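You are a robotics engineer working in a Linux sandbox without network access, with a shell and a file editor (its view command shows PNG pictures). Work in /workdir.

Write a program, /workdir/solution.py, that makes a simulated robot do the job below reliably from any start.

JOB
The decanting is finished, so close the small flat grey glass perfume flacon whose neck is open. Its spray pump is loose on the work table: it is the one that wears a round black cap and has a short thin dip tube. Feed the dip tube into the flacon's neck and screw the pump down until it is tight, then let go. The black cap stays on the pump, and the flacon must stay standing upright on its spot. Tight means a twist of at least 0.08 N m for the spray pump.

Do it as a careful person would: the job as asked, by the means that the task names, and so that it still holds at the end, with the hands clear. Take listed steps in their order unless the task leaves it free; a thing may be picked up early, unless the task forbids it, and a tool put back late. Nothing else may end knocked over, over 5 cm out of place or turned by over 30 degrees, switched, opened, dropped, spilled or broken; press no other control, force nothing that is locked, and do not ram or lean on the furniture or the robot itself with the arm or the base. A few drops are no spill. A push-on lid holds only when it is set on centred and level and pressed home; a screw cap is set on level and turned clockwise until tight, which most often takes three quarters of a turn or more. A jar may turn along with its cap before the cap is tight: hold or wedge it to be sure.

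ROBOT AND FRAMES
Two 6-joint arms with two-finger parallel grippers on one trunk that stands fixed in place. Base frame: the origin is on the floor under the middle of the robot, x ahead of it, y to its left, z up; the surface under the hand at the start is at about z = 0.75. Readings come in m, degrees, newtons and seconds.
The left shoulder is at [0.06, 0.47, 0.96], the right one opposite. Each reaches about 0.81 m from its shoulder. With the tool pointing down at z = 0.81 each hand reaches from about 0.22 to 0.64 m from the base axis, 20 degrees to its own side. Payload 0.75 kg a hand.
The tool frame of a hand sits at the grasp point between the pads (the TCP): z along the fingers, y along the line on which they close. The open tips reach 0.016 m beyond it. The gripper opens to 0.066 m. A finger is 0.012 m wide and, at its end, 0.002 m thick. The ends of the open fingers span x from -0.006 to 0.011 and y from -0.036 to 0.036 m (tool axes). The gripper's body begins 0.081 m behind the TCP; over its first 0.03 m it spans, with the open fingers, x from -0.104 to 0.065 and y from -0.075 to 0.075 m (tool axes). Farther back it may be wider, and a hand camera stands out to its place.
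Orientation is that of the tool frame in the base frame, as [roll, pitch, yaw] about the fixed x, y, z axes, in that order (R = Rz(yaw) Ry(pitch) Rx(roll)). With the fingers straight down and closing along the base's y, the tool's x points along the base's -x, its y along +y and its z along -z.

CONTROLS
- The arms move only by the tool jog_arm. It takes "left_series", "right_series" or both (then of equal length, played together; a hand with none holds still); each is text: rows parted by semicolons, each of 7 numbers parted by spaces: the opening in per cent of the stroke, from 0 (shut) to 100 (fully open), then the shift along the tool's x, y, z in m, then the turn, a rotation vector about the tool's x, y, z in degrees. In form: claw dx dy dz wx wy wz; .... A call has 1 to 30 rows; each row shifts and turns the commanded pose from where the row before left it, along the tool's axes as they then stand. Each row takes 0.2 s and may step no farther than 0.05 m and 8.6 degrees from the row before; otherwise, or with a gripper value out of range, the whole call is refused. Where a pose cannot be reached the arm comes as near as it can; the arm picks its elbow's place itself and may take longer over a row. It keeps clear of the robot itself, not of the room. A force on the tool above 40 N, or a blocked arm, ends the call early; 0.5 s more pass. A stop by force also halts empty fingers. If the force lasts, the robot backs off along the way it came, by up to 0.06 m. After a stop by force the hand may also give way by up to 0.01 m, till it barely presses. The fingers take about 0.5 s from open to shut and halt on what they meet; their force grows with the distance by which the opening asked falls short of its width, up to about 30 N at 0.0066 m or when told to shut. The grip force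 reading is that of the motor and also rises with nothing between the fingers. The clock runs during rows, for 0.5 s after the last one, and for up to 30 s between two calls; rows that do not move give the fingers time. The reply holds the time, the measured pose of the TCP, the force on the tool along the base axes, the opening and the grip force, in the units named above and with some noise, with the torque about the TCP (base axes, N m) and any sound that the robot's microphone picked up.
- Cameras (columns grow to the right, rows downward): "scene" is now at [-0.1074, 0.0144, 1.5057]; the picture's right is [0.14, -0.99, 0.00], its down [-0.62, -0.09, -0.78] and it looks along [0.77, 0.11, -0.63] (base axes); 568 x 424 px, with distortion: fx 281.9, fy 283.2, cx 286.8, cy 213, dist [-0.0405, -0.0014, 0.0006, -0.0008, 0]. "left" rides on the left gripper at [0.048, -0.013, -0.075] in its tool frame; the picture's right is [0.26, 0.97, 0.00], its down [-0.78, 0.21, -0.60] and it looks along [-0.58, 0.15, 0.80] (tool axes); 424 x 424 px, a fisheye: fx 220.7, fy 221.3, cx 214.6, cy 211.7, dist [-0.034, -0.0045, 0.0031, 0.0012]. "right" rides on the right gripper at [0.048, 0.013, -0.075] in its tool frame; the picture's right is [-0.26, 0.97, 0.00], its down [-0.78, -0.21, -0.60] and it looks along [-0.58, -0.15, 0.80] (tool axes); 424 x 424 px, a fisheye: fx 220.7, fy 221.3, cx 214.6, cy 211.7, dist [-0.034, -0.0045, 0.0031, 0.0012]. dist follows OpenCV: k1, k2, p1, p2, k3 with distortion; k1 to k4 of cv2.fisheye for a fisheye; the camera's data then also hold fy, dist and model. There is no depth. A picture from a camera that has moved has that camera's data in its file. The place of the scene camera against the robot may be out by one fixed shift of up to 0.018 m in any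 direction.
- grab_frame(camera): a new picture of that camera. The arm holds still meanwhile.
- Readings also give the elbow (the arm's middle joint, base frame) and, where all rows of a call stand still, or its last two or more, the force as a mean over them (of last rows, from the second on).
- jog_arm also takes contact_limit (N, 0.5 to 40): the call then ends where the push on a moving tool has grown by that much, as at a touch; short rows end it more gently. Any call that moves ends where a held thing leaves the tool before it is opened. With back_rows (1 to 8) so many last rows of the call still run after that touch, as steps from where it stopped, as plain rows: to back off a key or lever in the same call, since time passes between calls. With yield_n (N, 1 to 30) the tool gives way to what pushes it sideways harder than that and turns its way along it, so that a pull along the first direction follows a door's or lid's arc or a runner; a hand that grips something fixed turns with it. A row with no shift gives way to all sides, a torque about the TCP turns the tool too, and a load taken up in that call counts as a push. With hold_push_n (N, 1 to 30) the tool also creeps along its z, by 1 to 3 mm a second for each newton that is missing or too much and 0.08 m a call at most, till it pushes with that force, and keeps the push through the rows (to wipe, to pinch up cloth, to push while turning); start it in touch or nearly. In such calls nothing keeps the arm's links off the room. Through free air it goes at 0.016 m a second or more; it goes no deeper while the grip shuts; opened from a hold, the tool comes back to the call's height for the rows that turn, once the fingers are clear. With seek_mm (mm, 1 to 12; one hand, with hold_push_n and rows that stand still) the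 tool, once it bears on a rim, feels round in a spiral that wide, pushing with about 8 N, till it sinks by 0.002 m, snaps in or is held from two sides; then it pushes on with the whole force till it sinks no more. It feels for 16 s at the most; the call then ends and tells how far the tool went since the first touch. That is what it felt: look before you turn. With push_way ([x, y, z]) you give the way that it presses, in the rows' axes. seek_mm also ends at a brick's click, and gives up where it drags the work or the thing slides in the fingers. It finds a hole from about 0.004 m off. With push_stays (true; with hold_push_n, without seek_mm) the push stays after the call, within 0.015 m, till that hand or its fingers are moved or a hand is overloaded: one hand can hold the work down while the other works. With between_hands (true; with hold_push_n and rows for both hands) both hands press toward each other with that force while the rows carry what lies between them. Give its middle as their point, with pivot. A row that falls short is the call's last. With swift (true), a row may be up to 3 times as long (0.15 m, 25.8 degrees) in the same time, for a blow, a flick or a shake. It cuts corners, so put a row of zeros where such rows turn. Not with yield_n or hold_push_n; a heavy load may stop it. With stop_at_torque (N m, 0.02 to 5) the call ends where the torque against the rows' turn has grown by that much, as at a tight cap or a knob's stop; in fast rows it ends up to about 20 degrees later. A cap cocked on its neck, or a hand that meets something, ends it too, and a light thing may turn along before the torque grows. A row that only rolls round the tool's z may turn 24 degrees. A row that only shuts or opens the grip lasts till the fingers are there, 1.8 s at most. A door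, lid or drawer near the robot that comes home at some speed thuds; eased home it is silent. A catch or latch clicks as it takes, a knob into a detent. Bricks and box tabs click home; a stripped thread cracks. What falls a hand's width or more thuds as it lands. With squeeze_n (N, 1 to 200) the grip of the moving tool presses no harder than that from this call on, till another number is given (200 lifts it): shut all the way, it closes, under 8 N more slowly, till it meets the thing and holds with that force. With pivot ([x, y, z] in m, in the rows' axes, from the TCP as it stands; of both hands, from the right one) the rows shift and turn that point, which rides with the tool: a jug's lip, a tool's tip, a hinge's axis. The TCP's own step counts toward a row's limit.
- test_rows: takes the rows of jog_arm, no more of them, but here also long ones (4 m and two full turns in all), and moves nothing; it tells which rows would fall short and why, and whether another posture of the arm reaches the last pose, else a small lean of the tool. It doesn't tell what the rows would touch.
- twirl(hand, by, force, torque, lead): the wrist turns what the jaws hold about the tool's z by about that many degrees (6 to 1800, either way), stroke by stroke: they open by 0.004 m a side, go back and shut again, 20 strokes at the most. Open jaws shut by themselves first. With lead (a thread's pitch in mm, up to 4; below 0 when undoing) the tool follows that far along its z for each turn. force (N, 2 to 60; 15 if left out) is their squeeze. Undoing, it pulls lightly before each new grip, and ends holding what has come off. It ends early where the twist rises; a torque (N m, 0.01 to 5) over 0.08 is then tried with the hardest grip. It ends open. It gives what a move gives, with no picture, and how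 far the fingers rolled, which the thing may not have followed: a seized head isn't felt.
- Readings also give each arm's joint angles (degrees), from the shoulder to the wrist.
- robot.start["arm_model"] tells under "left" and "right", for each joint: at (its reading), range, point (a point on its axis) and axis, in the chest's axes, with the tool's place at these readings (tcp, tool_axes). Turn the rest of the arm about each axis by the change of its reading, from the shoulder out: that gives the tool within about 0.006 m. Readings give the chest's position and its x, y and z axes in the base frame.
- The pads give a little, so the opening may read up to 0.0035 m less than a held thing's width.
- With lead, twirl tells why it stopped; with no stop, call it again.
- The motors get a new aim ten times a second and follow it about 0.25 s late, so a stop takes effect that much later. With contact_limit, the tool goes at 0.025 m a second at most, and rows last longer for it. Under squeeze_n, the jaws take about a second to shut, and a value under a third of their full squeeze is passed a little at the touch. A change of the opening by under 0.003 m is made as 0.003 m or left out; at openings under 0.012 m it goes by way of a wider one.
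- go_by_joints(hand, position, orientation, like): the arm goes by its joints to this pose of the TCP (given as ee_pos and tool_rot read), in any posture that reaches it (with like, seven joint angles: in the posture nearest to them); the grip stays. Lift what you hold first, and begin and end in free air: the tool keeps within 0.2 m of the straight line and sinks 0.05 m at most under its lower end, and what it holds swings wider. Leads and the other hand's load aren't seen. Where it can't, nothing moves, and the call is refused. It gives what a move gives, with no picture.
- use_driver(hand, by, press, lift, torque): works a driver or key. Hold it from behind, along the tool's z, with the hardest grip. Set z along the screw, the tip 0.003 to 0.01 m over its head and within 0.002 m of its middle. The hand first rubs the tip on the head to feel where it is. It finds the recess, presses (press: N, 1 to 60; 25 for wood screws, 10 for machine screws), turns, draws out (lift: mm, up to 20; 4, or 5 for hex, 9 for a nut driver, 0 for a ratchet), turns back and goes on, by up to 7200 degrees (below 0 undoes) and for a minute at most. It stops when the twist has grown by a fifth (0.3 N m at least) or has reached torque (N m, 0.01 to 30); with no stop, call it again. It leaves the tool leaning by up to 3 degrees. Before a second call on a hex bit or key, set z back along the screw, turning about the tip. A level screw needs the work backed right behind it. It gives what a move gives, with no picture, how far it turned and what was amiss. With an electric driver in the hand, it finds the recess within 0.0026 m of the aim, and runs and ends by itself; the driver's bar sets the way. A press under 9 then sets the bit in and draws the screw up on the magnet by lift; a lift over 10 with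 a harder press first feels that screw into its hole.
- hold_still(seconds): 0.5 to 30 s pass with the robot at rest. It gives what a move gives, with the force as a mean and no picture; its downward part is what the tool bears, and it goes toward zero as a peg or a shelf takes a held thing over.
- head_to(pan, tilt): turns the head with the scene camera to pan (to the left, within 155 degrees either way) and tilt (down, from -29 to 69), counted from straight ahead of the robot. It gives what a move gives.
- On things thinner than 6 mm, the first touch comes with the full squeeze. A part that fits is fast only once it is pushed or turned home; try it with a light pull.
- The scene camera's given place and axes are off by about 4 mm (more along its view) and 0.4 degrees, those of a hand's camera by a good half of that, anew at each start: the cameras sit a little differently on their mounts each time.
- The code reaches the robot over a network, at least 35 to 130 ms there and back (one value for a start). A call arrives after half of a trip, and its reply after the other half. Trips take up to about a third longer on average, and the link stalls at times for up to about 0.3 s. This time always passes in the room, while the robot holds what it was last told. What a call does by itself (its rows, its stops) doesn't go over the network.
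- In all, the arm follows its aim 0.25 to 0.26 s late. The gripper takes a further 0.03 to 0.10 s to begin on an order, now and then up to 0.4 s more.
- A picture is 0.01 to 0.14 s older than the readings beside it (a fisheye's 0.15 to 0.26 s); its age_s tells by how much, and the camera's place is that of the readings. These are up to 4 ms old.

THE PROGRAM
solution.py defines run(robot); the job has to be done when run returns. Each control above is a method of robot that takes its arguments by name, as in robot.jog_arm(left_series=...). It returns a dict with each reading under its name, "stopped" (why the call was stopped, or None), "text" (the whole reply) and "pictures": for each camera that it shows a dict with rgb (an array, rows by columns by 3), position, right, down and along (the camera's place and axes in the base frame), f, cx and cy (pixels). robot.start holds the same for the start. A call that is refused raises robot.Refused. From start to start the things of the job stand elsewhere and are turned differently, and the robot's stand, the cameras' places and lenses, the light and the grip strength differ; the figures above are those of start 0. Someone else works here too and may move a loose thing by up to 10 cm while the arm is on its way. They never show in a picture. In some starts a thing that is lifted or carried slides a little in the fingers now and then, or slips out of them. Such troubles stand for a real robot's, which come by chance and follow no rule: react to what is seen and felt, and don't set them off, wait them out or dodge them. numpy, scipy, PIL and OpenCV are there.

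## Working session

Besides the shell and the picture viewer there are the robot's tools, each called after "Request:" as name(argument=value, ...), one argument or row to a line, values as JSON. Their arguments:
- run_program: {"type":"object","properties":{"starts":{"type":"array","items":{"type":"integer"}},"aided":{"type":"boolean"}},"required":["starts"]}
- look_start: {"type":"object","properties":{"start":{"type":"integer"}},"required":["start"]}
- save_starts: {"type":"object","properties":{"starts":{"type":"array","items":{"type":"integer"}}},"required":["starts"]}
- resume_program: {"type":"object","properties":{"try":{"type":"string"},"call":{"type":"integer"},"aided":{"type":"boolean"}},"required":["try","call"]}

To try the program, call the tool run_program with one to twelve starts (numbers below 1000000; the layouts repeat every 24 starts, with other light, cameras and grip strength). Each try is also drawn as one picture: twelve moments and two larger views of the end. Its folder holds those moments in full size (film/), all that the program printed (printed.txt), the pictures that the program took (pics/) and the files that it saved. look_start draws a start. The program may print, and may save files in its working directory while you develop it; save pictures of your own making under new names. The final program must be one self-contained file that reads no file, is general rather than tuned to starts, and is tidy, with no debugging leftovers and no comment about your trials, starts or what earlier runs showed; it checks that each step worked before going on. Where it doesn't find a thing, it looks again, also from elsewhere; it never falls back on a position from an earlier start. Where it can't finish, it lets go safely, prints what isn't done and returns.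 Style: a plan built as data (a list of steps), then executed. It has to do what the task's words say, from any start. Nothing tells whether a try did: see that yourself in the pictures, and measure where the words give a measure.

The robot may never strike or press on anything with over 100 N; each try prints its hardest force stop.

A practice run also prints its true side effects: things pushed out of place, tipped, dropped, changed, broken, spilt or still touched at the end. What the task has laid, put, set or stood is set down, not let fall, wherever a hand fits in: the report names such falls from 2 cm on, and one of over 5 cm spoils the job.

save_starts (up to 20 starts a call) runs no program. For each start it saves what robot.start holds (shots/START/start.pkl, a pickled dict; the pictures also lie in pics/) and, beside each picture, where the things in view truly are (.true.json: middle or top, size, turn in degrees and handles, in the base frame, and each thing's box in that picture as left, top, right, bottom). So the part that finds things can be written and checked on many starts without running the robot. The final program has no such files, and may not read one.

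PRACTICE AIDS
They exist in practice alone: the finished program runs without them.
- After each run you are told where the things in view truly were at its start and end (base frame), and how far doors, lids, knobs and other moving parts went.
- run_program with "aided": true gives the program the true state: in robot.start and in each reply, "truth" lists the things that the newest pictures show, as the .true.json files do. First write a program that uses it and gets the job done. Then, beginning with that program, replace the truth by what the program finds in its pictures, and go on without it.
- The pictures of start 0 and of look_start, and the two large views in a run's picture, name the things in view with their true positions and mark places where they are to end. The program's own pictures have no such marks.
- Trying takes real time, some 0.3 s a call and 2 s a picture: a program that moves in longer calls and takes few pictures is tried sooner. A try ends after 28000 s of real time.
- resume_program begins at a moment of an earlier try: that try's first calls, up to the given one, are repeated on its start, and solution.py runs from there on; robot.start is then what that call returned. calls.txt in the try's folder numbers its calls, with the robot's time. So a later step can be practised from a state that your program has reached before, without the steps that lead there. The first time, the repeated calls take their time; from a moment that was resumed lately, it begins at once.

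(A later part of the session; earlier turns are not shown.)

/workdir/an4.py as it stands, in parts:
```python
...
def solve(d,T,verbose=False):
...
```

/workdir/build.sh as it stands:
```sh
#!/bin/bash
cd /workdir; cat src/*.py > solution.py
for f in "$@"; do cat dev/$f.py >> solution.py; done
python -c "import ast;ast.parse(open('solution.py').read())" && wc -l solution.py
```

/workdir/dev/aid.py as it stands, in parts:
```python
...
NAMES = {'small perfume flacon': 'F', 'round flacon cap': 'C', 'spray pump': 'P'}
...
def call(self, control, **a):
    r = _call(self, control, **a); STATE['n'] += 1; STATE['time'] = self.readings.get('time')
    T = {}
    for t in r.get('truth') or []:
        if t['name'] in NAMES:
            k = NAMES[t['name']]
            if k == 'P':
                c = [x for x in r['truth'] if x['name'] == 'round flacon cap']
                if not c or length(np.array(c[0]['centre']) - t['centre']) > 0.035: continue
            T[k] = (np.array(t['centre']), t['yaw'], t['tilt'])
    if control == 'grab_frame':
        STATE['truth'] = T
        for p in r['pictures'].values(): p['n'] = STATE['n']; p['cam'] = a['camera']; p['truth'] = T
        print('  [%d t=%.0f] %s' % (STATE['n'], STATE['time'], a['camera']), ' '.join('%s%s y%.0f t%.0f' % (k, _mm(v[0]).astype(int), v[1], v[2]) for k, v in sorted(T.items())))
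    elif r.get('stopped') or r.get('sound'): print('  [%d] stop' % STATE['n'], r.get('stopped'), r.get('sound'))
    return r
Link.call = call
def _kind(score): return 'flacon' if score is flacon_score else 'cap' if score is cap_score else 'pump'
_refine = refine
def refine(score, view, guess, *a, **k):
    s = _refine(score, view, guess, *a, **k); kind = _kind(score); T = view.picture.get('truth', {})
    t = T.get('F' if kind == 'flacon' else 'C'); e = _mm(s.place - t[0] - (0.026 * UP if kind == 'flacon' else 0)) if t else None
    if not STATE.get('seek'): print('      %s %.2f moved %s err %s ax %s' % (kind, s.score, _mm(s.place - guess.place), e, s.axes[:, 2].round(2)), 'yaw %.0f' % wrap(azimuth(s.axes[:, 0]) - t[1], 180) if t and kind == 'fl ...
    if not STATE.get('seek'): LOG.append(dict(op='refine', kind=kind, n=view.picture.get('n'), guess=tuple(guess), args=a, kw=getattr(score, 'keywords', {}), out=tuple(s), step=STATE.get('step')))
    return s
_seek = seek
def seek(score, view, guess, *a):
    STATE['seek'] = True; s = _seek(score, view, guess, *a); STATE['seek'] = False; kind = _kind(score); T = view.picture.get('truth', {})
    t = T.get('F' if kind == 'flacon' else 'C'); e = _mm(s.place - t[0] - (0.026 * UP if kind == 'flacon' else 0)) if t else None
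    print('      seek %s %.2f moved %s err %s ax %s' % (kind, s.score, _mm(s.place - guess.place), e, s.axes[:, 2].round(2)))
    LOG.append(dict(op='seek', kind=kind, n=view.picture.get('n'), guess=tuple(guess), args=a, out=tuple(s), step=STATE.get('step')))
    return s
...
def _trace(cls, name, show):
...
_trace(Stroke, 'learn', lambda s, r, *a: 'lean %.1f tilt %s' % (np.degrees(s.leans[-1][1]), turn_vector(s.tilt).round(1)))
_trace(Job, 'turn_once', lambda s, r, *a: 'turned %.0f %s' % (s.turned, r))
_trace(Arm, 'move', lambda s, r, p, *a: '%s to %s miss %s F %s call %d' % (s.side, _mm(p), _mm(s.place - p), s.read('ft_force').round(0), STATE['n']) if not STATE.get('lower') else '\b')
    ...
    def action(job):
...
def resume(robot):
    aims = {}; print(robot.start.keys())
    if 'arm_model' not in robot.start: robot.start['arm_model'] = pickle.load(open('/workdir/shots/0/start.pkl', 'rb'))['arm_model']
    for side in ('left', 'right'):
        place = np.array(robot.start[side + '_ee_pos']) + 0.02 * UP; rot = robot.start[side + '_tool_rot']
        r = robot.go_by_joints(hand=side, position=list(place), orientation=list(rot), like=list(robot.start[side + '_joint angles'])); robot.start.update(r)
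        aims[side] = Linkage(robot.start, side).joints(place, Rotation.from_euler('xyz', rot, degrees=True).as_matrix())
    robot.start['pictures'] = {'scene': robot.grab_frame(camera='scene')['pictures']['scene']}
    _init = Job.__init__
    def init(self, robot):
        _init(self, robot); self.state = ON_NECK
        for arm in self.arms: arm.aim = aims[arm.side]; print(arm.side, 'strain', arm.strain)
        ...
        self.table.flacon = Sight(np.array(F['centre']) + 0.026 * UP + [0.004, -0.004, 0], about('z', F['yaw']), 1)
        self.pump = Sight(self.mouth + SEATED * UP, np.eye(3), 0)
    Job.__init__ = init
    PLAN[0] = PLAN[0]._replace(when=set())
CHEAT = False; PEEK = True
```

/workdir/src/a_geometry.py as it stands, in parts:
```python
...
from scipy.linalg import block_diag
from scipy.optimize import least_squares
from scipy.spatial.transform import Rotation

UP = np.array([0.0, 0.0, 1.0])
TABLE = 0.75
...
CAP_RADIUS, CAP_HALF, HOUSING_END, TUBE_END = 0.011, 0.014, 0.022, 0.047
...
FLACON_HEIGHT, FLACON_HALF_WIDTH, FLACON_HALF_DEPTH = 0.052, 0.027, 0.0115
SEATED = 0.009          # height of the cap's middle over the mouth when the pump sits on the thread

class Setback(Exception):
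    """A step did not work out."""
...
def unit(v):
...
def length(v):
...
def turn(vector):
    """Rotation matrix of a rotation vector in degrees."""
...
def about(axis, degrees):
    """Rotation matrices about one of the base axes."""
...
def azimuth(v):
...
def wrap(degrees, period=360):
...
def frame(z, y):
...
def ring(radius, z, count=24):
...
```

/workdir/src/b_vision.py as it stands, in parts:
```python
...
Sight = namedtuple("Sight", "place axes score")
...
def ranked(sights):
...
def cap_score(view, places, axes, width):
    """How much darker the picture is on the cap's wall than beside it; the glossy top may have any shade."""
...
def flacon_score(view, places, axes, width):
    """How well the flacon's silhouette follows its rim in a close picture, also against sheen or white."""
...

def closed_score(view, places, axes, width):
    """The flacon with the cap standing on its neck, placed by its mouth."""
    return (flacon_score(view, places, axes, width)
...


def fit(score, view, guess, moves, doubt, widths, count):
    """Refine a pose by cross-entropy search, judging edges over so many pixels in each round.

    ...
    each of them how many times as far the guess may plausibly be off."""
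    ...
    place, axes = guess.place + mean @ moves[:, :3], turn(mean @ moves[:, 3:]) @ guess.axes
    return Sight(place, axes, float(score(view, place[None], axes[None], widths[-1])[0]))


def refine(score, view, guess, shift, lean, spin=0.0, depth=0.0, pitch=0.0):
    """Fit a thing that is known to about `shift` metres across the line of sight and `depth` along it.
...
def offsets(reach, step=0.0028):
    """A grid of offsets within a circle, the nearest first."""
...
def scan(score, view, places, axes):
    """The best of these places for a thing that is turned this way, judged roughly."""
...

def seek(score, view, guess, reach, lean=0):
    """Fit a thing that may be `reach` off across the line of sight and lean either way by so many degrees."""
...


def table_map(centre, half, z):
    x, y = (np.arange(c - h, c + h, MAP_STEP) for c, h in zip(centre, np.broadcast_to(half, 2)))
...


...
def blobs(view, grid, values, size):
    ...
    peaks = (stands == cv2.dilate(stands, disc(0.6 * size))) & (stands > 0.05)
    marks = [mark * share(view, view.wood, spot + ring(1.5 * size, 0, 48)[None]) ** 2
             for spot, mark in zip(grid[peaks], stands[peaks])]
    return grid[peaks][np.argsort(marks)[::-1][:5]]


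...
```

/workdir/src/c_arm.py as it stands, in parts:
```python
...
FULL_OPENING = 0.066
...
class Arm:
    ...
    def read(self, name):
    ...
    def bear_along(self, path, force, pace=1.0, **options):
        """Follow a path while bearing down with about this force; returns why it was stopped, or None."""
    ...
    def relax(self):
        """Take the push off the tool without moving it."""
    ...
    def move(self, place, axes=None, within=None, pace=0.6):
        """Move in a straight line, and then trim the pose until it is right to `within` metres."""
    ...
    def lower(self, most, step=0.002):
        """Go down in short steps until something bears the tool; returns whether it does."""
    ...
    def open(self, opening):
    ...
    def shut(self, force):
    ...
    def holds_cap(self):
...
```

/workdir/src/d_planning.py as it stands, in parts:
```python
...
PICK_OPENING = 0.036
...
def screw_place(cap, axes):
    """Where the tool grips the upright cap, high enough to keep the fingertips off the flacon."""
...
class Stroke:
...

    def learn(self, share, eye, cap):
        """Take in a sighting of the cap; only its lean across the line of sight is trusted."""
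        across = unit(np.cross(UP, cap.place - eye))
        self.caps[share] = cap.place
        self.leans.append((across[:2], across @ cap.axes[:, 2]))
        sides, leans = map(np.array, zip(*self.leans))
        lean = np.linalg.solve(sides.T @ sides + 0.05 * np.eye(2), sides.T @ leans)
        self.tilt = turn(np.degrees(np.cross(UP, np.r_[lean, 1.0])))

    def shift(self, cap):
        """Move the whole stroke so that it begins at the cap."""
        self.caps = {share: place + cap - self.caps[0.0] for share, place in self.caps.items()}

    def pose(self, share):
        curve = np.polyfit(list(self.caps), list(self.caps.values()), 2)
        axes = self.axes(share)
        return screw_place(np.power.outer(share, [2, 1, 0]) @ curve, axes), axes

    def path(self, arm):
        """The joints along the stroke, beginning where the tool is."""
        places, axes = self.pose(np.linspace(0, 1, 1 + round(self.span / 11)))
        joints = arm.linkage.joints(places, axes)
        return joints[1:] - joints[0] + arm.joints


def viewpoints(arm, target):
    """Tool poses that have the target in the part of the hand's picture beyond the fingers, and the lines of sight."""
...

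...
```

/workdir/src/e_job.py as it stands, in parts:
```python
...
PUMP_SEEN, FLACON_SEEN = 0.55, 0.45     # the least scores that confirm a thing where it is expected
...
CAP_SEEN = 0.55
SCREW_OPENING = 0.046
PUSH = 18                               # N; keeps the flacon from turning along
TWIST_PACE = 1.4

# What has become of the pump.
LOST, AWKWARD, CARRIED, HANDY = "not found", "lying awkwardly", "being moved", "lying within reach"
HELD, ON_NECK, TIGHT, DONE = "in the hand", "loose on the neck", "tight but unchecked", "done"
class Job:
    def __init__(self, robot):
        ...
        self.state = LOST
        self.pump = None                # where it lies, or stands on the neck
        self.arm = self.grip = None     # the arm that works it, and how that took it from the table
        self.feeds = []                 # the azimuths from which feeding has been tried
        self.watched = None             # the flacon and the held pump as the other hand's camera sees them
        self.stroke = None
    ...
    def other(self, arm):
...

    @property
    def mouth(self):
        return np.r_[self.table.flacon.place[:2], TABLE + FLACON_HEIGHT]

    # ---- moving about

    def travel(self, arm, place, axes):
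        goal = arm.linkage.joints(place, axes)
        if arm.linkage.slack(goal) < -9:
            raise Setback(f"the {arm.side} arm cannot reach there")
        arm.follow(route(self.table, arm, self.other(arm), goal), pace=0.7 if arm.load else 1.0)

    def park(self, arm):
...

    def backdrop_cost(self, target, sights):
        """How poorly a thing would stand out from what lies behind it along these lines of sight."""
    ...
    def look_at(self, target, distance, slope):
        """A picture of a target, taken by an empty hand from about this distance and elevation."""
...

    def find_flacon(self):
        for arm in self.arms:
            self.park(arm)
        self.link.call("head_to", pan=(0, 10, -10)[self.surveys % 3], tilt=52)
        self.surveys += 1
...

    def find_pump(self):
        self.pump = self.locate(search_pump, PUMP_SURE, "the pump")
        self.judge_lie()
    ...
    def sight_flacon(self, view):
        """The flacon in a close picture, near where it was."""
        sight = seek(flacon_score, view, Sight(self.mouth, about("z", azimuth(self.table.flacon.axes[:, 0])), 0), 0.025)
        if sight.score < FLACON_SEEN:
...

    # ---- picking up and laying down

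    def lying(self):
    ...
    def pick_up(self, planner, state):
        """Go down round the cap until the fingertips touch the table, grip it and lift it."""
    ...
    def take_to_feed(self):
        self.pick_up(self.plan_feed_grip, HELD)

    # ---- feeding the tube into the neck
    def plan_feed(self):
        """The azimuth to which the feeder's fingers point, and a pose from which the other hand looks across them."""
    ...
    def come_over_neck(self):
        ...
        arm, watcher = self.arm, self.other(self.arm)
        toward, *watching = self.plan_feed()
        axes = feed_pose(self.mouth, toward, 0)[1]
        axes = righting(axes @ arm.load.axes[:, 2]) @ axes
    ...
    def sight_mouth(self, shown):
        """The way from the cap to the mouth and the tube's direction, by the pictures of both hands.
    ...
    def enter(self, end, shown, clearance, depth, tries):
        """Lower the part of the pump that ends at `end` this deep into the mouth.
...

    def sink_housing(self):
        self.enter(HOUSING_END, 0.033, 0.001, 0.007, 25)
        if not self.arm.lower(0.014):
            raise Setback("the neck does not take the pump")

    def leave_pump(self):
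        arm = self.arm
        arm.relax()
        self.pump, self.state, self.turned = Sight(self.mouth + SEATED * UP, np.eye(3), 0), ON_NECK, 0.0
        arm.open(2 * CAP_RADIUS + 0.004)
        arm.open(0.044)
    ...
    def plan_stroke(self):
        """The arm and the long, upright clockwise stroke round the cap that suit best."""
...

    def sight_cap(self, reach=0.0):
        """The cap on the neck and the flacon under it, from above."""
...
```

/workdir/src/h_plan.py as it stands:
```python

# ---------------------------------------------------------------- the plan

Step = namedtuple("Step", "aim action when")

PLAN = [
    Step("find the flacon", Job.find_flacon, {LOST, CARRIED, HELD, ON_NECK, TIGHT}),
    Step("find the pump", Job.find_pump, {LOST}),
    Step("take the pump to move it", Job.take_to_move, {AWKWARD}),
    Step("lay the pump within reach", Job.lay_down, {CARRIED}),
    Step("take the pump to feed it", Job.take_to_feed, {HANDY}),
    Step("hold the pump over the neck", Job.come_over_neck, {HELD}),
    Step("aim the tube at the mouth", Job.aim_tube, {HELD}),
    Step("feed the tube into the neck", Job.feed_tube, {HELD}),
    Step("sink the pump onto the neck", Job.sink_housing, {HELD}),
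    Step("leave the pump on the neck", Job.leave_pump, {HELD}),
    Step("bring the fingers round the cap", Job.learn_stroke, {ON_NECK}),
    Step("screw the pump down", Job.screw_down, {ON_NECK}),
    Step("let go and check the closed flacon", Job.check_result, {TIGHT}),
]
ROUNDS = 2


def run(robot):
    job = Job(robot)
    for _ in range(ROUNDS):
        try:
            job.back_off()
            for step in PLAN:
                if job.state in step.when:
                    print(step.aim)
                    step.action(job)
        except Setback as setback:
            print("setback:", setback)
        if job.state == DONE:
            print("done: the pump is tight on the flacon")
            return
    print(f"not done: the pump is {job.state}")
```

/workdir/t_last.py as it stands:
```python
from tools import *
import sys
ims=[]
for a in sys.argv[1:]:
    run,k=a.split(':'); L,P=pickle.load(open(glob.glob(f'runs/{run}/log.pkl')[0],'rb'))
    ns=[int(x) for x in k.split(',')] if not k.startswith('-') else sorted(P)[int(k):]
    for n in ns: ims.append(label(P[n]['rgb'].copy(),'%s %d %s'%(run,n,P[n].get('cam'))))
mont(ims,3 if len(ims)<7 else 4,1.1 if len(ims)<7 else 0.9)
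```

View /workdir/m.png

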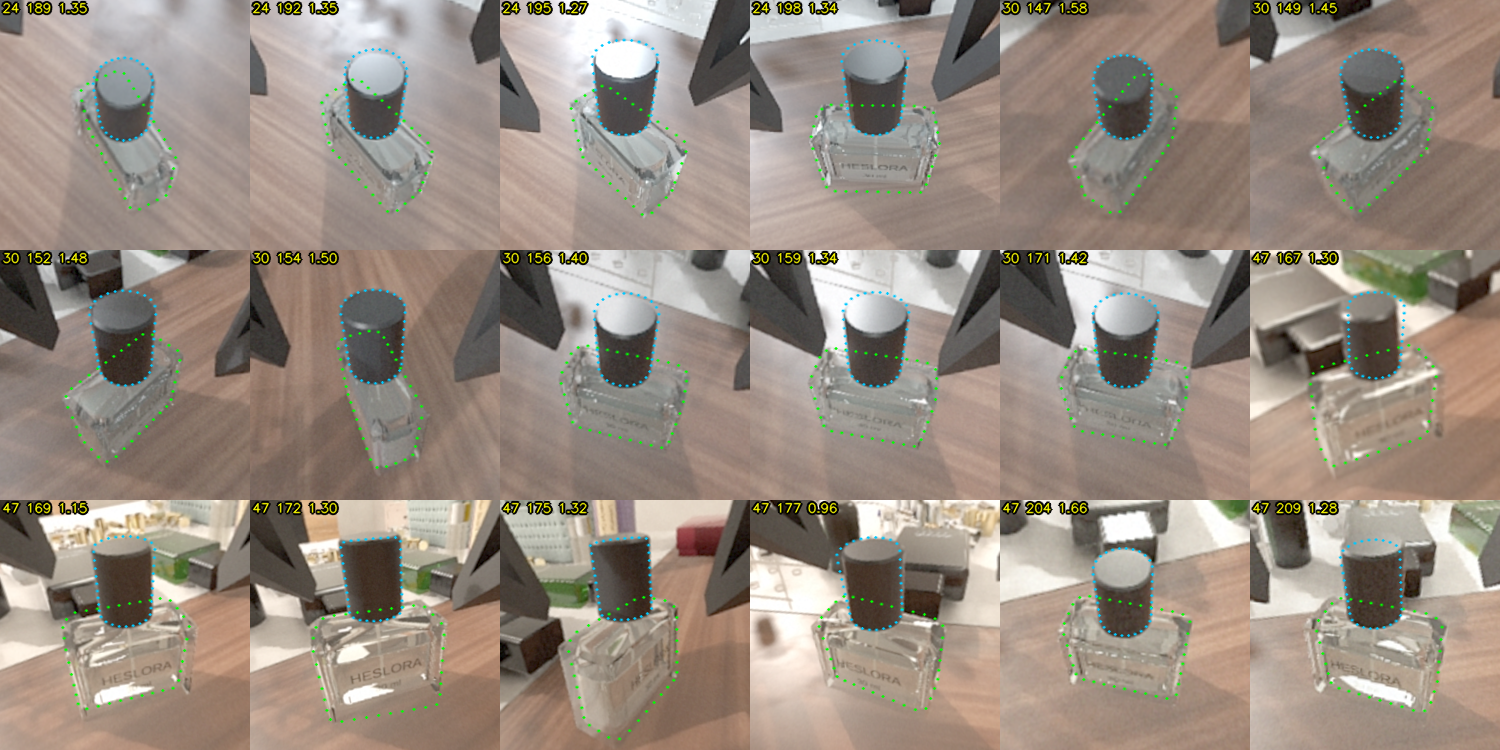

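```bash
cd /workdir && sed -n '52,78p' runs/028_start24/debug.txt | cut -c1-200; python - <<'E'
s=open('src/b_vision.py').read()
old=s[s.index('def closed_score'):s.index('def fit(')]
s=s.replace(old,'''def capped_score(view, places, axes, width):
    """A cap that stands on the neck of a flacon."""
    return cap_score(view, places + SEATED * axes[..., 2], axes * [1, -1, -1], width)


def closed_score(view, places, axes, width):
    return capped_score(view, places, axes, width) + 0.5 * flacon_score(view, places, axes, width)


def mark(score, view, place, axes, width=1.5):
    return float(score(view, place[None], axes[None], width)[0])


''')
s=s.replace("return Sight(place, axes, float(score(view, place[None], axes[None], widths[-1])[0]))","return Sight(place, axes, mark(score, view, place, axes, widths[-1]))")
old=s[s.index('def seek('):s.index('def table_map')]
s=s.replace(old,'''def seek(score, view, guess, reach, lean=0, spin=0):
    """Fit a thing that may be `reach` off across the line of sight, and lean and spin by so many degrees."""
    basis = frame(guess.place - view.eye, UP)
    twists = product(offsets(lean, 6) @ [np.cross(basis[:, 0], UP), basis[:, 0]], range(-spin, spin + 1, 10))
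    starts = [scan(score, view, guess.place + offsets(reach) @ basis.T[:2], turn(tilt + yaw * UP) @ guess.axes)
              for tilt, yaw in twists]
    return ranked(refine(score, view, start, 0.003, 2, spin=3, depth=0.004, pitch=2)
                  for start in [guess, *ranked(starts)[:min(3, len(starts))]])[0]


''')
s=s.replace('''    marks = [mark * share(view, view.wood, spot + ring(1.5 * size, 0, 48)[None]) ** 2
             for spot, mark in zip(grid[peaks], stands[peaks])]''','''    marks = [height * share(view, view.wood, spot + ring(1.5 * size, 0, 48)[None]) ** 2
             for spot, height in zip(grid[peaks], stands[peaks])]''')
open('src/b_vision.py','w').write(s)

s=open('src/a_geometry.py').read()
s=s.replace("from scipy.optimize import least_squares\n","").replace("SEATED = 0.009 ","SEATED = 0.008 ")
open('src/a_geometry.py','w').write(s)

s=open('src/d_planning.py').read()
old=s[s.index('    def learn(self'):s.index('def viewpoints')]
s=s.replace(old,'''    def learn(self, share, eye, cap):
        """Take in a sighting of the cap; only its lean across the line of sight is trusted."""
        across = unit(np.cross(UP, cap.place - eye))
        self.caps[share] = cap.place
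        self.leans.append((across[:2], across @ cap.axes[:, 2]))
        sides, leans = map(np.array, zip(*self.leans))
        lean = np.linalg.solve(sides.T @ sides + 0.05 * np.eye(2), sides.T @ leans)
        self.tilt = turn(np.degrees(np.cross(UP, np.r_[lean, 1.0])))

    def shift(self, cap):
        """Move the whole stroke so that it begins at the cap."""
        self.caps = {share: place + cap - self.caps[0.0] for share, place in self.caps.items()}

    def pose(self, share):
        curve = np.polyfit(list(self.caps), list(self.caps.values()), 2)
        axes = self.axes(share)
        return screw_place(np.power.outer(share, [2, 1, 0]) @ curve, axes), axes

    def path(self, arm, degrees):
        """The joints along the first so many degrees of the stroke, beginning where the tool is."""
        places, axes = self.pose(np.linspace(0, degrees / self.span, 1 + round(degrees / 14)))
        joints = arm.linkage.joints(places, axes)
        return joints[1:] - joints[0] + arm.joints


''')
open('src/d_planning.py','w').write(s)

s=open('src/e_job.py').read()
s=s.replace('''PUSH = 18                               # N; keeps the flacon from turning along
TWIST_PACE = 1.4
''','''THREAD = 450                            # degrees that surely take the pump to the end of its thread
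TIGHT_TWIST = 0.1                       # N m
RUN_PUSH, PROOF_PUSH = 18, 13           # N; even under the lesser push the flacon takes over 0.1 N m to turn
PROOF_TURN, FOLLOWED = 42, 7            # degrees of a proving stroke, and of a flacon that has plainly turned along
''')
s=s.replace('''        self.pump = None                # where it lies, or stands on the neck
''','''        self.pump = None                # where it lies
''')
s=s.replace('''    # ---- moving about
''','''    @property
    def cap(self):
        """The cap on the neck, where the last picture put it."""
        place, axes, score = self.table.flacon
        return Sight(place + SEATED * axes[:, 2], axes, score)

    @property
    def yaw(self):
        return azimuth(self.table.flacon.axes[:, 0])

    # ---- moving about
''')
s=s.replace('''    def find_pump(self):
''','''    def inspect_neck(self):
        """Once feeding has been tried, the pump may stand on the neck or have fallen off it."""
        if not (self.feeds and self.capped(self.views[-1], 0.01)):
            self.state = LOST
        elif self.state == LOST:
            self.state = ON_NECK

    def find_pump(self):
''')
s=s.replace('''Sight(self.mouth, about("z", azimuth(self.table.flacon.axes[:, 0])), 0), 0.025)''','''Sight(self.mouth, about("z", self.yaw), 0), 0.025)''')
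s=s.replace('''    # ---- picking up and laying down
''','''    def capped(self, view, reach, tilt=np.eye(3), lean=3):
        """Whether a close picture shows the cap standing on the flacon; if so, the flacon's place is renewed."""
        guess = Sight(self.table.flacon.place, tilt @ about("z", self.yaw), 0)
        flacon = seek(closed_score, view, guess, reach, spin=20)
        flacon = flacon._replace(axes=tilt @ about("z", azimuth(flacon.axes[:, 0])))
        flacon = refine(closed_score, view, flacon, 0.0015, lean, spin=3, depth=0.005, pitch=lean)
        cap, body = (mark(score, view, *flacon[:2]) for score in (capped_score, flacon_score))
        if cap > CAP_SEEN and body > 0.6 * FLACON_SEEN:
            self.table.flacon = flacon
        return self.table.flacon is flacon

    # ---- picking up and laying down
''')
s=s.replace('''        self.pump, self.state, self.turned = Sight(self.mouth + SEATED * UP, np.eye(3), 0), ON_NECK, 0.0
''','''        self.table.flacon = self.table.flacon._replace(place=self.mouth)
        self.state, self.turned = ON_NECK, 0.0
''')
old=s[s.index('    def sight_cap'):]
s=s.replace(old,'''    def sight_cap(self, reach, lean=3):
        view = self.arm.view()
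        if not self.capped(view, reach, self.stroke.tilt, lean):
            raise Setback("the cap is not to be seen on the flacon")
        return view

    def learn_stroke(self):
        """Bring the open fingers round the cap and see, at three places of the stroke, how the hand must stand."""
        arm, stroke = self.arm, self.stroke = self.plan_stroke()
        self.park(self.other(arm))
        arm.open(FULL_OPENING)
        axes = stroke.axes(0.5)
        self.travel(arm, screw_place(self.mouth + SEATED * UP, axes) - 0.07 * axes[:, 2], axes)
        for reach, back in ((0.03, 0.03), (0.008, 0.005)):
            self.sight_cap(reach)
            arm.move(screw_place(self.cap.place, axes) - back * axes[:, 2], axes, 0.002)
        for share in (0.5, 1.0, 0.0):
            axes = stroke.axes(share)
            arm.move(screw_place(self.cap.place, axes) + 0.003 * UP, axes, 0.002, pace=1.0)
            stroke.learn(share, self.sight_cap(0.012).eye, self.cap)
        self.come_round()

    def come_round(self):
        """Bring the open fingers to the beginning of the stroke; gives the angle by which the flacon has turned."""
        arm, yaw = self.arm, self.yaw
        arm.open(SCREW_OPENING)
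        place, axes = self.stroke.pose(0.0)
        arm.move(place + 0.002 * UP, axes, pace=1.0)
        self.sight_cap(0.012, lean=0.7)
        self.stroke.shift(self.cap.place)
        return wrap(yaw - self.yaw, 180)

    def twist(self, degrees, push, pace):
        """Grip the cap, bear down on it, turn it and let go; returns whether the twist rose to that of a tight pump."""
        arm, stroke = self.arm, self.stroke
        arm.move(*stroke.pose(0.0), within=0.001)
        arm.relax()
        arm.shut(30)
        if not arm.holds_cap():
            raise Setback("the fingers missed the cap")
        stopped = (arm.bear_along([], push) or
                   arm.bear_along(stroke.path(arm, degrees), push, pace, rest=0, swift=True, stop_at_torque=TIGHT_TWIST))
        if stopped and "torque" not in stopped:
            raise Setback(f"the stroke was stopped: {stopped}")
        self.turned += stroke.share(arm) * stroke.span
        arm.relax()
        arm.open(SCREW_OPENING)
        arm.move(arm.place + 0.006 * UP)
        return bool(stopped)

    def run_down(self):
        """Turn the pump to the end of its thread, pressing the flacon onto the table so that it stays."""
        for _ in range(12):
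            if self.turned > THREAD - 10:
                return
            felt = self.twist(np.clip(THREAD - self.turned, PROOF_TURN, self.stroke.span), RUN_PUSH, 1.8)
            self.turned -= max(self.come_round() - 4, 0)
            if felt and self.turned > 270:
                return
        raise Setback("the pump does not run down its thread")

    def prove_tight(self):
        """Short strokes, until the wrist feels the twist or the pressed-down flacon is forced to turn along."""
        followed = 0
        for _ in range(8):
            felt = self.twist(PROOF_TURN, PROOF_PUSH, 1.8)
            followed = max(followed, 0) + self.come_round()
            if felt or followed > FOLLOWED:
                self.state = TIGHT
                return
        raise Setback("the pump does not come tight")

    def withdraw(self):
        arm = self.arm
        arm.open(FULL_OPENING)
        arm.move(arm.place + 0.02 * UP - 0.05 * arm.axes[:, 2])
        self.sight_cap(0.012)

    def finish(self):
        for arm in self.arms:
            self.park(arm)
        self.state = DONE

    # ---- after a setback

    def back_off(self):
        """Let go of a pump that stands on the neck, and raise both hands."""
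        for arm in self.arms:
            if arm.load and not arm.holds_cap():
                arm.load, self.state = None, LOST
            if not arm.load and arm.opening < PICK_OPENING:
                arm.relax()
                arm.open(PICK_OPENING)
            if arm.place[2] < TABLE + 0.13:
                arm.move(np.r_[arm.place[:2], TABLE + 0.135])
        if self.state in (AWKWARD, HANDY):
            self.state = LOST
        if self.state == HELD and self.feeds_in_grip >= 2:
            self.state = CARRIED
''')
s=s.replace('''        self.watched = None  ''','''        self.feeds_in_grip = 0          # and how often since the pump was last picked up
        self.watched = None  ''')
s=s.replace('''        self.pick_up(self.plan_feed_grip, HELD)
''','''        self.feeds_in_grip = 0
        self.pick_up(self.plan_feed_grip, HELD)
''')
s=s.replace('''        toward, *watching = self.plan_feed()
''','''        self.feeds_in_grip += 1
        toward, *watching = self.plan_feed()
''')
old=s[s.index('    def sink_housing'):s.index('    def leave_pump')]
s=s.replace(old,'''    def sink_housing(self):
        for _ in range(2):
            self.enter(HOUSING_END, 0.033, 0.001, 0.007, 25)
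            if self.arm.lower(0.018) and -self.sight_mouth(0)[0][2] < (SEATED + HOUSING_END) / 2 + 0.002:
                return
            self.arm.move(self.arm.place + 0.008 * UP)
        raise Setback("the neck does not take the pump")

''')
open('src/e_job.py','w').write(s)

open('src/h_plan.py','w').write('''

# ---------------------------------------------------------------- the plan

Step = namedtuple("Step", "aim action when")

PLAN = [
    Step("raise the hands", Job.back_off, {LOST, AWKWARD, CARRIED, HANDY, HELD, ON_NECK, TIGHT}),
    Step("find the flacon", Job.find_flacon, {LOST, CARRIED, HELD, ON_NECK, TIGHT}),
    Step("look at the neck", Job.inspect_neck, {LOST, ON_NECK, TIGHT}),
    Step("put the pump down for a new grip", Job.lay_down, {CARRIED}),
    Step("find the pump", Job.find_pump, {LOST}),
    Step("take the pump to move it", Job.take_to_move, {AWKWARD}),
    Step("lay the pump within reach", Job.lay_down, {CARRIED}),
    Step("take the pump to feed it", Job.take_to_feed, {HANDY}),
    Step("hold the pump over the neck", Job.come_over_neck, {HELD}),
    Step("aim the tube at the mouth", Job.aim_tube, {HELD}),
    Step("feed the tube into the neck", Job.feed_tube, {HELD}),
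    Step("sink the pump onto the neck", Job.sink_housing, {HELD}),
    Step("leave the pump on the neck", Job.leave_pump, {HELD}),
    Step("bring the fingers round the cap", Job.learn_stroke, {ON_NECK}),
    Step("screw the pump down", Job.run_down, {ON_NECK}),
    Step("tighten the pump", Job.prove_tight, {ON_NECK}),
    Step("draw back and look at the closed flacon", Job.withdraw, {PROVED}),
    Step("take the hands away", Job.finish, {TIGHT}),
]
RETREAT = [
    PLAN[0],
    Step("put the pump down", Job.lay_down, {CARRIED, HELD}),
    Step("take the hands away", Job.park_both, {LOST, AWKWARD, HANDY, ON_NECK, TIGHT}),
]
ROUNDS = 10


def execute(job, steps):
    """Do those of the steps that the state of the job calls for, up to the first setback."""
    try:
        for step in steps:
            if job.state in step.when:
                print(step.aim)
                step.action(job)
    except Setback as setback:
        print("setback:", setback)


def run(robot):
    job = Job(robot)
    for _ in range(ROUNDS):
        execute(job, PLAN)
        if job.state == DONE:
            print("done: the pump is tight on the flacon")
            return
    execute(job, RETREAT)
    print(f"not done: the pump is {job.state}")
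''')
E
```

```text
take the pump to feed it
== call 51 t 66.9
    plan_feed_grip (np.float64(0.3), 'right')
  [54 t=75] right C[ 426 -139  760] y43 t90 F[462 -38 776] y-108 t0 P[ 443 -158  760] y43 t90
      search pump 1.17/0.62 [ 421.4 -147.7  754.7] az -48
      pump 1.17 moved [ 0.1 -0.1 -0.8] err [-4.5 -8.7 -6.1] ax [ 0.67 -0.74  0.  ] 
      search flacon 0.10/0.08 [452.5 -63.5 795.8] az 68
    plan_feed_grip (np.float64(0.0), 'right')
    move right to [ 417.3 -143.2  821. ] miss [1.7 0.7 0.9] F [1. 4. 5.] call 56
    move right to [ 417.3 -143.2  789. ] miss [-0.  -0.6  0.3] F [1. 1. 5.] call 57
  [58 t=79] right C[ 426 -139  760] y43 t90 F[462 -38 776] y-108 t0 P[ 443 -158  760] y43 t90
      pump 1.20 moved [2.9 0.6 0.2] err [-1.6 -8.1 -5.9] ax [ 0.67 -0.75  0.  ] 
    move right to [ 420.3 -142.5  772.2] miss [ 0.4  0.2 -0.3] F [-2. -1.  4.] call 60
  [61 t=82] right C[ 426 -139  760] y43 t90 F[462 -38 776] y-108 t0 P[ 443 -158  760] y43 t90
      pump 1.34 moved [ 0.6 -0.6 -0.4] err [-1.  -8.7 -6.3] ax [ 0.66 -0.75  0.  ] 
    move right to [ 420.9 -143.1  767.7] miss [ 0.1 -0.9 -0.1] F [-0.  1.  5.] call 62
    lower True by 4.0 [ 422.  -142.8  763.6] [ 2.  4. 11.] call 69
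    relax [ 422.  -142.8  763.6] [ 2.  4. 11.] -> [ 422.2 -142.5  763.8] [-7. -8.  0.] strain [-0.4  0.   0.8 -0.  -0.6  0.6] call 70
  [71 t=90] right C[ 426 -139  760] y43 t90 F[462 -38 776] y-108 t0 P[ 443 -158  760] y43 t90
      pump 1.13 moved [1.2 0.8 0.4] err [ 0.2 -7.9 -5.9] ax [ 0.66 -0.75  0.  ] 
    shut ('right', 0.0201, array([ 0.4226, -0.1428,  0.7646]), array([ -8.6, -10.7,   1. ]))
  [73] stop stopped in row 6 (right hand): the held thing left the tool; the commanded pose is now the measured one None
setback: the right arm was stopped: stopped in row 6 (right hand): the held thing left the tool; the commanded pose is now the measured one
    relax [ 423.  -143.2  837.1] [-1. -1. -0.] -> [ 422.7 -143.1  836.9] [-0.  0. -2.] strain [-0.  -0.  -0.4 -0.5  0.5  0.3] call 74
    move right to [ 422.9 -143.1  885. ] miss [-0.2  0.2 -0.7] F [ 1. -0. -9.] call 76
find the flacon
== call 76 t 97.7
```

```bash
cd /workdir && python - <<'E'
s=open('src/e_job.py').read()
old=s[s.index('    def withdraw'):s.index('    # ---- after a setback')]
s=s.replace(old,'''    def check_closed(self):
        if not self.capped(self.look_at(self.mouth, 0.16, 55), 0.03):
            raise Setback("the cap is not to be seen on the flacon")
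        self.park_both()
        self.state = DONE

''')
s=s.replace('''    def find_flacon(self):
        for arm in self.arms:
            self.park(arm)
''','''    def find_flacon(self):
        self.park_both()
''')
s=s.replace('''    def backdrop_cost''','''    def park_both(self):
        for arm in sorted(self.arms, key=lambda arm: -arm.place[2]):
            self.park(arm)

    def backdrop_cost''')
open('src/e_job.py','w').write(s)
s=open('src/h_plan.py').read()
s=s.replace('''    Step("put the pump down for a new grip", Job.lay_down, {CARRIED}),
''','')
s=s.replace('''    Step("draw back and look at the closed flacon", Job.withdraw, {PROVED}),
    Step("take the hands away", Job.finish, {TIGHT}),
''','''    Step("let go", Job.back_off, {TIGHT}),
    Step("look at the closed flacon", Job.check_closed, {TIGHT}),
''')
open('src/h_plan.py','w').write(s)

s=open('dev/aid.py').read()
s=s.replace("p['truth'] = T\n","p['truth'] = T; p['boxes'] = {NAMES[t['name']]: t.get('box') for t in r.get('truth') or [] if NAMES.get(t['name']) in T and length(np.array(t['centre']) - T[NAMES[t['name']]][0]) < 1e-6}\n")
s=s.replace("return 'flacon' if score is flacon_score else 'cap' if score is cap_score else 'pump'","return 'flacon' if score is flacon_score else 'closed' if score is closed_score else 'pump'")
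s=s.replace("T.get('F' if kind == 'flacon' else 'C')","T.get('F' if kind != 'pump' else 'C')").replace("(0.026 * UP if kind == 'flacon' else 0)","(0.026 * UP if kind != 'pump' else 0)").replace("if t and kind == 'flacon' else ''","if t and kind != 'pump' else ''")
s=s.replace("def seek(score, view, guess, *a):","def seek(score, view, guess, *a, **k):").replace("_seek(score, view, guess, *a)","_seek(score, view, guess, *a, **k)")
s=s.replace("_trace(Job, 'turn_once', lambda s, r, *a: 'turned %.0f %s' % (s.turned, r))","_trace(Job, 'twist', lambda s, r, *a: '%s turned %.0f %s' % (a, s.turned, r))\n_trace(Job, 'come_round', lambda s, r, *a: '%.1f' % r)\n_trace(Job, 'capped', lambda s, r, v, *a: '%s cap %.2f body %.2f' % (r, mark(capped_score, v, *s.table.flacon[:2]), mark(flacon_score, v, *s.table.flacon[:2])))")
s=s.replace("        self.pump = Sight(self.mouth + SEATED * UP, np.eye(3), 0)\n","        self.feeds = [0]\n").replace("    PLAN[0] = PLAN[0]._replace(when=set())\n","")
s=s.replace("PEEK = True","PEEK = False")
open('dev/aid.py','w').write(s)
E
./build.sh aid; sed -n '/^def resume/,$p' dev/aid.py
```

```text
1582 solution.py
def resume(robot):
    aims = {}; print(robot.start.keys())
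    if 'arm_model' not in robot.start: robot.start['arm_model'] = pickle.load(open('/workdir/shots/0/start.pkl', 'rb'))['arm_model']
    for side in ('left', 'right'):
        place = np.array(robot.start[side + '_ee_pos']) + 0.02 * UP; rot = robot.start[side + '_tool_rot']
        r = robot.go_by_joints(hand=side, position=list(place), orientation=list(rot), like=list(robot.start[side + '_joint angles'])); robot.start.update(r)
        aims[side] = Linkage(robot.start, side).joints(place, Rotation.from_euler('xyz', rot, degrees=True).as_matrix())
    robot.start['pictures'] = {'scene': robot.grab_frame(camera='scene')['pictures']['scene']}
    _init = Job.__init__
    def init(self, robot):
        _init(self, robot); self.state = ON_NECK
        for arm in self.arms: arm.aim = aims[arm.side]; print(arm.side, 'strain', arm.strain)
        F = [t for t in robot.grab_frame(camera='left')['truth'] + robot.grab_frame(camera='right')['truth'] if t['name'] == 'small perfume flacon'][0]
        self.table.flacon = Sight(np.array(F['centre']) + 0.026 * UP + [0.004, -0.004, 0], about('z', F['yaw']), 1)
        self.feeds = [0]
    Job.__init__ = init
CHEAT = False; PEEK = False
```

Request:
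resume_program(
  try="028_start47",
  call=163,
  aided=true,
)

```text
start 47: the program ran to its end; ended at 953 s after 369 calls; force stops 0; side effects: none; picture: runs/029_start47/film.png
truly, at the start (base frame, m): small perfume flacon middle [0.512, 0.004, 0.776], turned -107.0 degrees; round flacon cap middle [0.474, 0.07, 0.76], turned -114.0 degrees; test tube middle [0.6, 0.167, 0.832], turned 90.0 degrees; test tube middle [0.598, 0.142, 0.832], turned 90.0 degrees; test tube middle [0.602, 0.192, 0.832], turned 90.0 degrees; toner cap middle [0.601, -0.214, 0.918], turned 178.0 degrees; test tube middle [0.596, 0.117, 0.832], turned 90.0 degrees; test tube middle [0.603, 0.217, 0.832], turned 90.0 degrees; test tube rack middle [0.613, 0.154, 0.786], turned 86.0 degrees; toner bottle middle [0.601, -0.214, 0.835], turned 178.0 degrees; flacon cap middle [0.579, -0.129, 0.764], turned 93.0 degrees; flacon cap middle [0.583, -0.021, 0.764], turned 84.0 degrees; dropper cap middle [0.646, 0.049, 0.806], turned 125.0 degrees
truly, at the end (base frame, m): small perfume flacon middle [0.48, -0.031, 0.776], turned -143.0 degrees; lettered box lid middle [0.472, -0.454, 0.778], turned 91.0 degrees; large storage basket middle [0.47, 0.548, 0.83], turned 84.0 degrees; flat gift box middle [0.472, -0.454, 0.77], turned 91.0 degrees; toner cap middle [0.601, -0.214, 0.918], turned 178.0 degrees; sample cap middle [0.489, 0.614, 0.818], turned 86.0 degrees; toner bottle middle [0.601, -0.214, 0.835], turned 178.0 degrees; test tube middle [0.603, 0.217, 0.832], turned 90.0 degrees; slim glass vial middle [0.63, 0.396, 0.819], turned 88.0 degrees; slim glass vial middle [0.631, 0.414, 0.819], turned 88.0 degrees; test tube middle [0.602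, 0.192, 0.832], turned 90.0 degrees; slim glass vial middle [0.633, 0.433, 0.819], turned 88.0 degrees; slim glass vial middle [0.635, 0.452, 0.819], turned 88.0 degrees; test tube middle [0.6, 0.167, 0.832], turned 90.0 degrees; square sample cap middle [0.632, 0.215, 0.838], turned 98.0 degrees; slim glass vial middle [0.637, 0.471, 0.819], turned 88.0 degrees
truly, parts that move: silver button slides from 0 (shut) to 3 (open) mm: -0 at the start, -0 to -0 on the way, -0 at the end
done: the pump is tight on the flacon
```

```bash
cd /workdir && grep -vE "^    (move|relax|shut)|seek closed" runs/029_start47/debug.txt | cut -c1-170 | head -150
```

```text
dict_keys(['stopped', 'text', 'time', 'left_ee_pos', 'left_tool_rot', 'left_ft_force', 'left_ft_torque', 'left_gripper_width', 'left_grip_force', 'left_joint angles', 'le
left strain [ 0.1646 -1.125  -1.9259  4.0988  2.0901 -4.4038]
right strain [-0.0277 -0.9103 -1.9973  0.6736  0.7956  1.0367]
raise the hands
== call 0 t 0
find the flacon
== call 0 t 0
  [4 t=193] scene F[511  -6 776] y-104 t0
      search flacon 0.37/0.15 [504.1 -14.1 802. ] az 88
  [7 t=200] left C[511  -6 811] y-139 t0 F[511  -6 776] y-104 t0
      search flacon 0.56/0.20 [ 583.2 -239.1  809.6] az 93
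look at the neck
== call 7 t 199.9
      closed 0.46 moved [0.9 0.5 1.2] err [  74.4 -232.1    7.9] ax [0.07 0.02 1.  ] yaw 17
    capped False cap 0.01 body 0.86
find the pump
== call 7 t 199.9
      search pump 0.31/0.28 [421.1 324.  761. ] az 92
      search pump 0.69/0.36 [ 554.5 -108.4  755.4] az 9
  [9 t=205] left F[511  -6 776] y-104 t0
      search pump 0.57/0.44 [ 345.5 -155.2  752.2] az 77
  [12 t=215] right C[511  -6 811] y-139 t0 F[511  -6 776] y-104 t0
      search pump 0.27/0.19 [425.5 -87.5 761.7] az 84
  [15 t=224] left C[511  -6 811] y-139 t0 F[511  -6 776] y-104 t0
      search pump 0.60/0.46 [ 599.4 -123.9  759.2] az -7
  [17 t=229] left C[511  -6 811] y-139 t0 F[511  -6 776] y-104 t0
      search pump 0.38/0.32 [273.7 -62.3 764.4] az 96
  [19 t=232] left C[511  -6 811] y-139 t0 F[511  -6 776] y-104 t0
      search pump 0.55/0.31 [314.1  80.9 763. ] az 97
  [22 t=240] right C[511  -6 811] y-139 t0 F[511  -6 776] y-104 t0
      search pump 0.31/0.30 [ 265.8 -130.1  761.5] az 89
  [24 t=246] right C[511  -6 811] y-139 t0 F[511  -6 776] y-104 t0
      search pump 0.30/0.23 [ 560.2 -140.4  749.8] az -64
  [27 t=254] left C[511  -6 811] y-139 t0 F[511  -6 776] y-104 t0
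      search pump 0.28/0.24 [548.1 -88.4 761.4] az 84
  [30 t=261] right C[511  -6 811] y-139 t0 F[511  -6 776] y-104 t0
      search pump 0.34/0.22 [418.4 -78.1 756.4] az 87
setback: the pump is not to be seen on the table
raise the hands
== call 30 t 261.0
find the flacon
== call 30 t 261.0
  [33 t=266] scene F[511  -6 776] y-104 t0
      search flacon 0.42/0.37 [506.  -14.2 801.8] az 86
  [35 t=272] left C[511  -6 811] y-139 t0 F[511  -6 776] y-104 t0
      search flacon 0.56/0.20 [ 583.8 -239.9  808.6] az 94
look at the neck
== call 35 t 271.8
      closed 0.44 moved [-0.1 -0.6 -0.1] err [  74.9 -231.9    7.7] ax [0.07 0.04 1.  ] yaw 17
    capped False cap 0.00 body 0.86
find the pump
== call 35 t 271.8
      search pump 0.31/0.26 [395.8 316.6 760.9] az 92
      search pump 0.60/0.36 [ 555.1 -109.3  754.7] az 10
  [37 t=277] left F[511  -6 776] y-104 t0
      search pump 0.40/0.26 [343.6 210.6 764.8] az 98
  [40 t=288] right C[511  -6 811] y-139 t0 F[511  -6 776] y-104 t0
      search pump 0.28/0.27 [425.9 -87.8 762.3] az 84
  [43 t=296] left F[511  -6 776] y-104 t0
      search pump 0.41/0.22 [388.8 294.2 764.2] az -158
  [46 t=303] right C[511  -6 811] y-139 t0 F[511  -6 776] y-104 t0
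      search pump 0.46/0.40 [473.6 302.7 753.2] az 73
  [49 t=310] left C[511  -6 811] y-139 t0 F[511  -6 776] y-104 t0
      search pump 0.37/0.29 [445.4 212.3 763.7] az -144
  [52 t=316] right C[511  -6 811] y-139 t0 F[511  -6 776] y-104 t0
      search pump 0.31/0.27 [ 447.  -219.9  762.5] az 118
  [54 t=322] right C[511  -6 811] y-139 t0 F[511  -6 776] y-104 t0
      search pump 0.29/0.26 [514.3  12.9 764. ] az -118
  [57 t=330] left C[511  -6 811] y-139 t0 F[511  -6 776] y-104 t0
      search pump 0.30/0.26 [549.8 -88.5 759.9] az 86
  [60 t=337] right C[511  -6 811] y-139 t0 F[511  -6 776] y-104 t0
      search pump 0.37/0.22 [418.7 -76.3 752.3] az 87
setback: the pump is not to be seen on the table
raise the hands
== call 60 t 337.2
find the flacon
== call 60 t 337.2
  [63 t=342] scene F[511  -6 776] y-104 t0
      search flacon 0.35/0.16 [513.6 -16.3 801.9] az 63
  [65 t=348] left C[511  -6 811] y-139 t0 F[511  -6 776] y-104 t0
      search flacon 0.57/0.23 [ 584.8 -243.5  807.7] az 94
look at the neck
== call 65 t 348.2
      closed 0.44 moved [-1.   2.4  2.8] err [  74.2 -231.3   10.8] ax [0.1  0.02 0.99] yaw 18
    capped False cap 0.00 body 0.83
find the pump
== call 65 t 348.2
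      search pump 0.28/0.25 [ 565.1 -139.5  760.8] az 87
      search pump 0.66/0.28 [ 554.5 -109.9  755.1] az 10
  [68 t=361] right C[511  -6 811] y-139 t0 F[511  -6 776] y-104 t0
      search pump 0.35/0.23 [423.7 -87.3 753.4] az 86
  [71 t=369] left F[511  -6 776] y-104 t0
      search pump 0.27/0.18 [291.2 313.5 756.8] az -84
  [73 t=372] left C[511  -6 811] y-139 t0 F[511  -6 776] y-104 t0
      search pump 0.71/0.48 [ 600.8 -125.9  758.1] az -16
    plan_feed_grip (np.float64(inf), 'left')
take the pump to move it
== call 73 t 371.9
    plan_carry (np.float64(inf), 'left', [-50, 0, -16])
setback: there is no room or reach to take the pump
raise the hands
== call 73 t 371.9
find the flacon
== call 73 t 371.9
  [76 t=377] scene F[511  -6 776] y-104 t0
      search flacon 0.35/0.13 [505.2 -14.  801.9] az 84
  [78 t=383] left C[511  -6 811] y-139 t0 F[511  -6 776] y-104 t0
      search flacon 0.56/0.19 [ 584.3 -242.4  807.3] az 94
look at the neck
== call 78 t 382.8
      closed 0.44 moved [-0.6  3.9  4.5] err [  72.9 -230.8   10.2] ax [0.08 0.05 1.  ] yaw 15
    capped False cap 0.01 body 0.85
find the pump
== call 78 t 382.8
      search pump 0.33/0.28 [394.3 320.8 761. ] az 90
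      search pump 0.63/0.29 [ 557.  -112.2  751.9] az 9
  [80 t=388] left F[511  -6 776] y-104 t0
      search pump 0.40/0.38 [207.4  74.4 747.7] az 52
  [83 t=399] right C[511  -6 811] y-139 t0 F[511  -6 776] y-104 t0
      search pump 0.31/0.22 [422.9 -87.  751.6] az 86
  [86 t=407] left C[511  -6 811] y-139 t0 F[511  -6 776] y-104 t0
      search pump 0.69/0.45 [ 596.  -119.3  759.8] az 2
  [88 t=412] left C[511  -6 811] y-139 t0 F[511  -6 776] y-104 t0
      search pump 0.42/0.37 [273.5 -63.4 766.2] az 96
  [90 t=415] left C[511  -6 811] y-139 t0 F[511  -6 776] y-104 t0
      search pump 0.56/0.33 [314.1  82.1 761.7] az 97
  [93 t=424] right C[511  -6 811] y-139 t0 F[511  -6 776] y-104 t0
      search pump 0.29/0.27 [ 443.9 -221.1  761.5] az 131
  [95 t=429] right C[511  -6 811] y-139 t0 F[511  -6 776] y-104 t0
      search pump 0.37/0.36 [415.  -63.3 761.3] az 91
  [98 t=438] left C[511  -6 811] y-139 t0 F[511  -6 776] y-104 t0
      search pump 0.30/0.24 [549.9 -89.8 758.1] az 84
  [101 t=445] right C[511  -6 811] y-139 t0 F[511  -6 776] y-104 t0
      search pump 0.21/0.16 [432.3 -71.2 761.5] az -95
setback: the pump is not to be seen on the table
raise the hands
== call 101 t 444.7
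find the flacon
== call 101 t 444.7
  [104 t=450] scene F[511  -6 776] y-104 t0
      search flacon 0.36/0.16 [507.1 -15.7 801.9] az 80
  [106 t=456] left C[511  -6 811] y-139 t0 F[511  -6 776] y-104 t0
      search flacon 0.56/0.22 [ 583.6 -240.5  809.3] az 93
look at the neck
== call 106 t 455.6
      closed 0.45 moved [0.2 0.8 0.8] err [  73.7 -230.    10.2] ax [0.09 0.04 1.  ] yaw 16
    capped False cap 0.00 body 0.84
find the pump
== call 106 t 455.6
      search pump 0.27/0.26 [ 567.6 -138.3  760.9] az -90
```

```bash
cd /workdir && python t_last.py 029_start47:4,7,73 && cp m.png m1.png && python t_fits.py 029_start47:7,73,86,19,4 0.08; grep -n "== call\|setback" -B1 runs/029_start47/debug.txt | grep -v "^--" | tail -24 | cut -c1-100 | paste - - 
```

```text
243-find the flacon	244:== call 171 t 625.1
249-look at the neck	250:== call 176 t 636.0
254-find the pump	255:== call 176 t 636.0
275-      search pump 0.33/0.25 [418.6 -76.5 752.8] az 88	276:setback: the pump is not to be seen on the table
277-raise the hands	278:== call 199 t 697.9
279-find the flacon	280:== call 199 t 697.9
297-look at the neck	298:== call 219 t 741.7
302-bring the fingers round the cap	303:== call 219 t 741.7
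339-screw the pump down	340:== call 247 t 778.7
439-tighten the pump	440:== call 334 t 907.9
469-let go	470:== call 359 t 943.6
472-look at the closed flacon	473:== call 360 t 945.7
```

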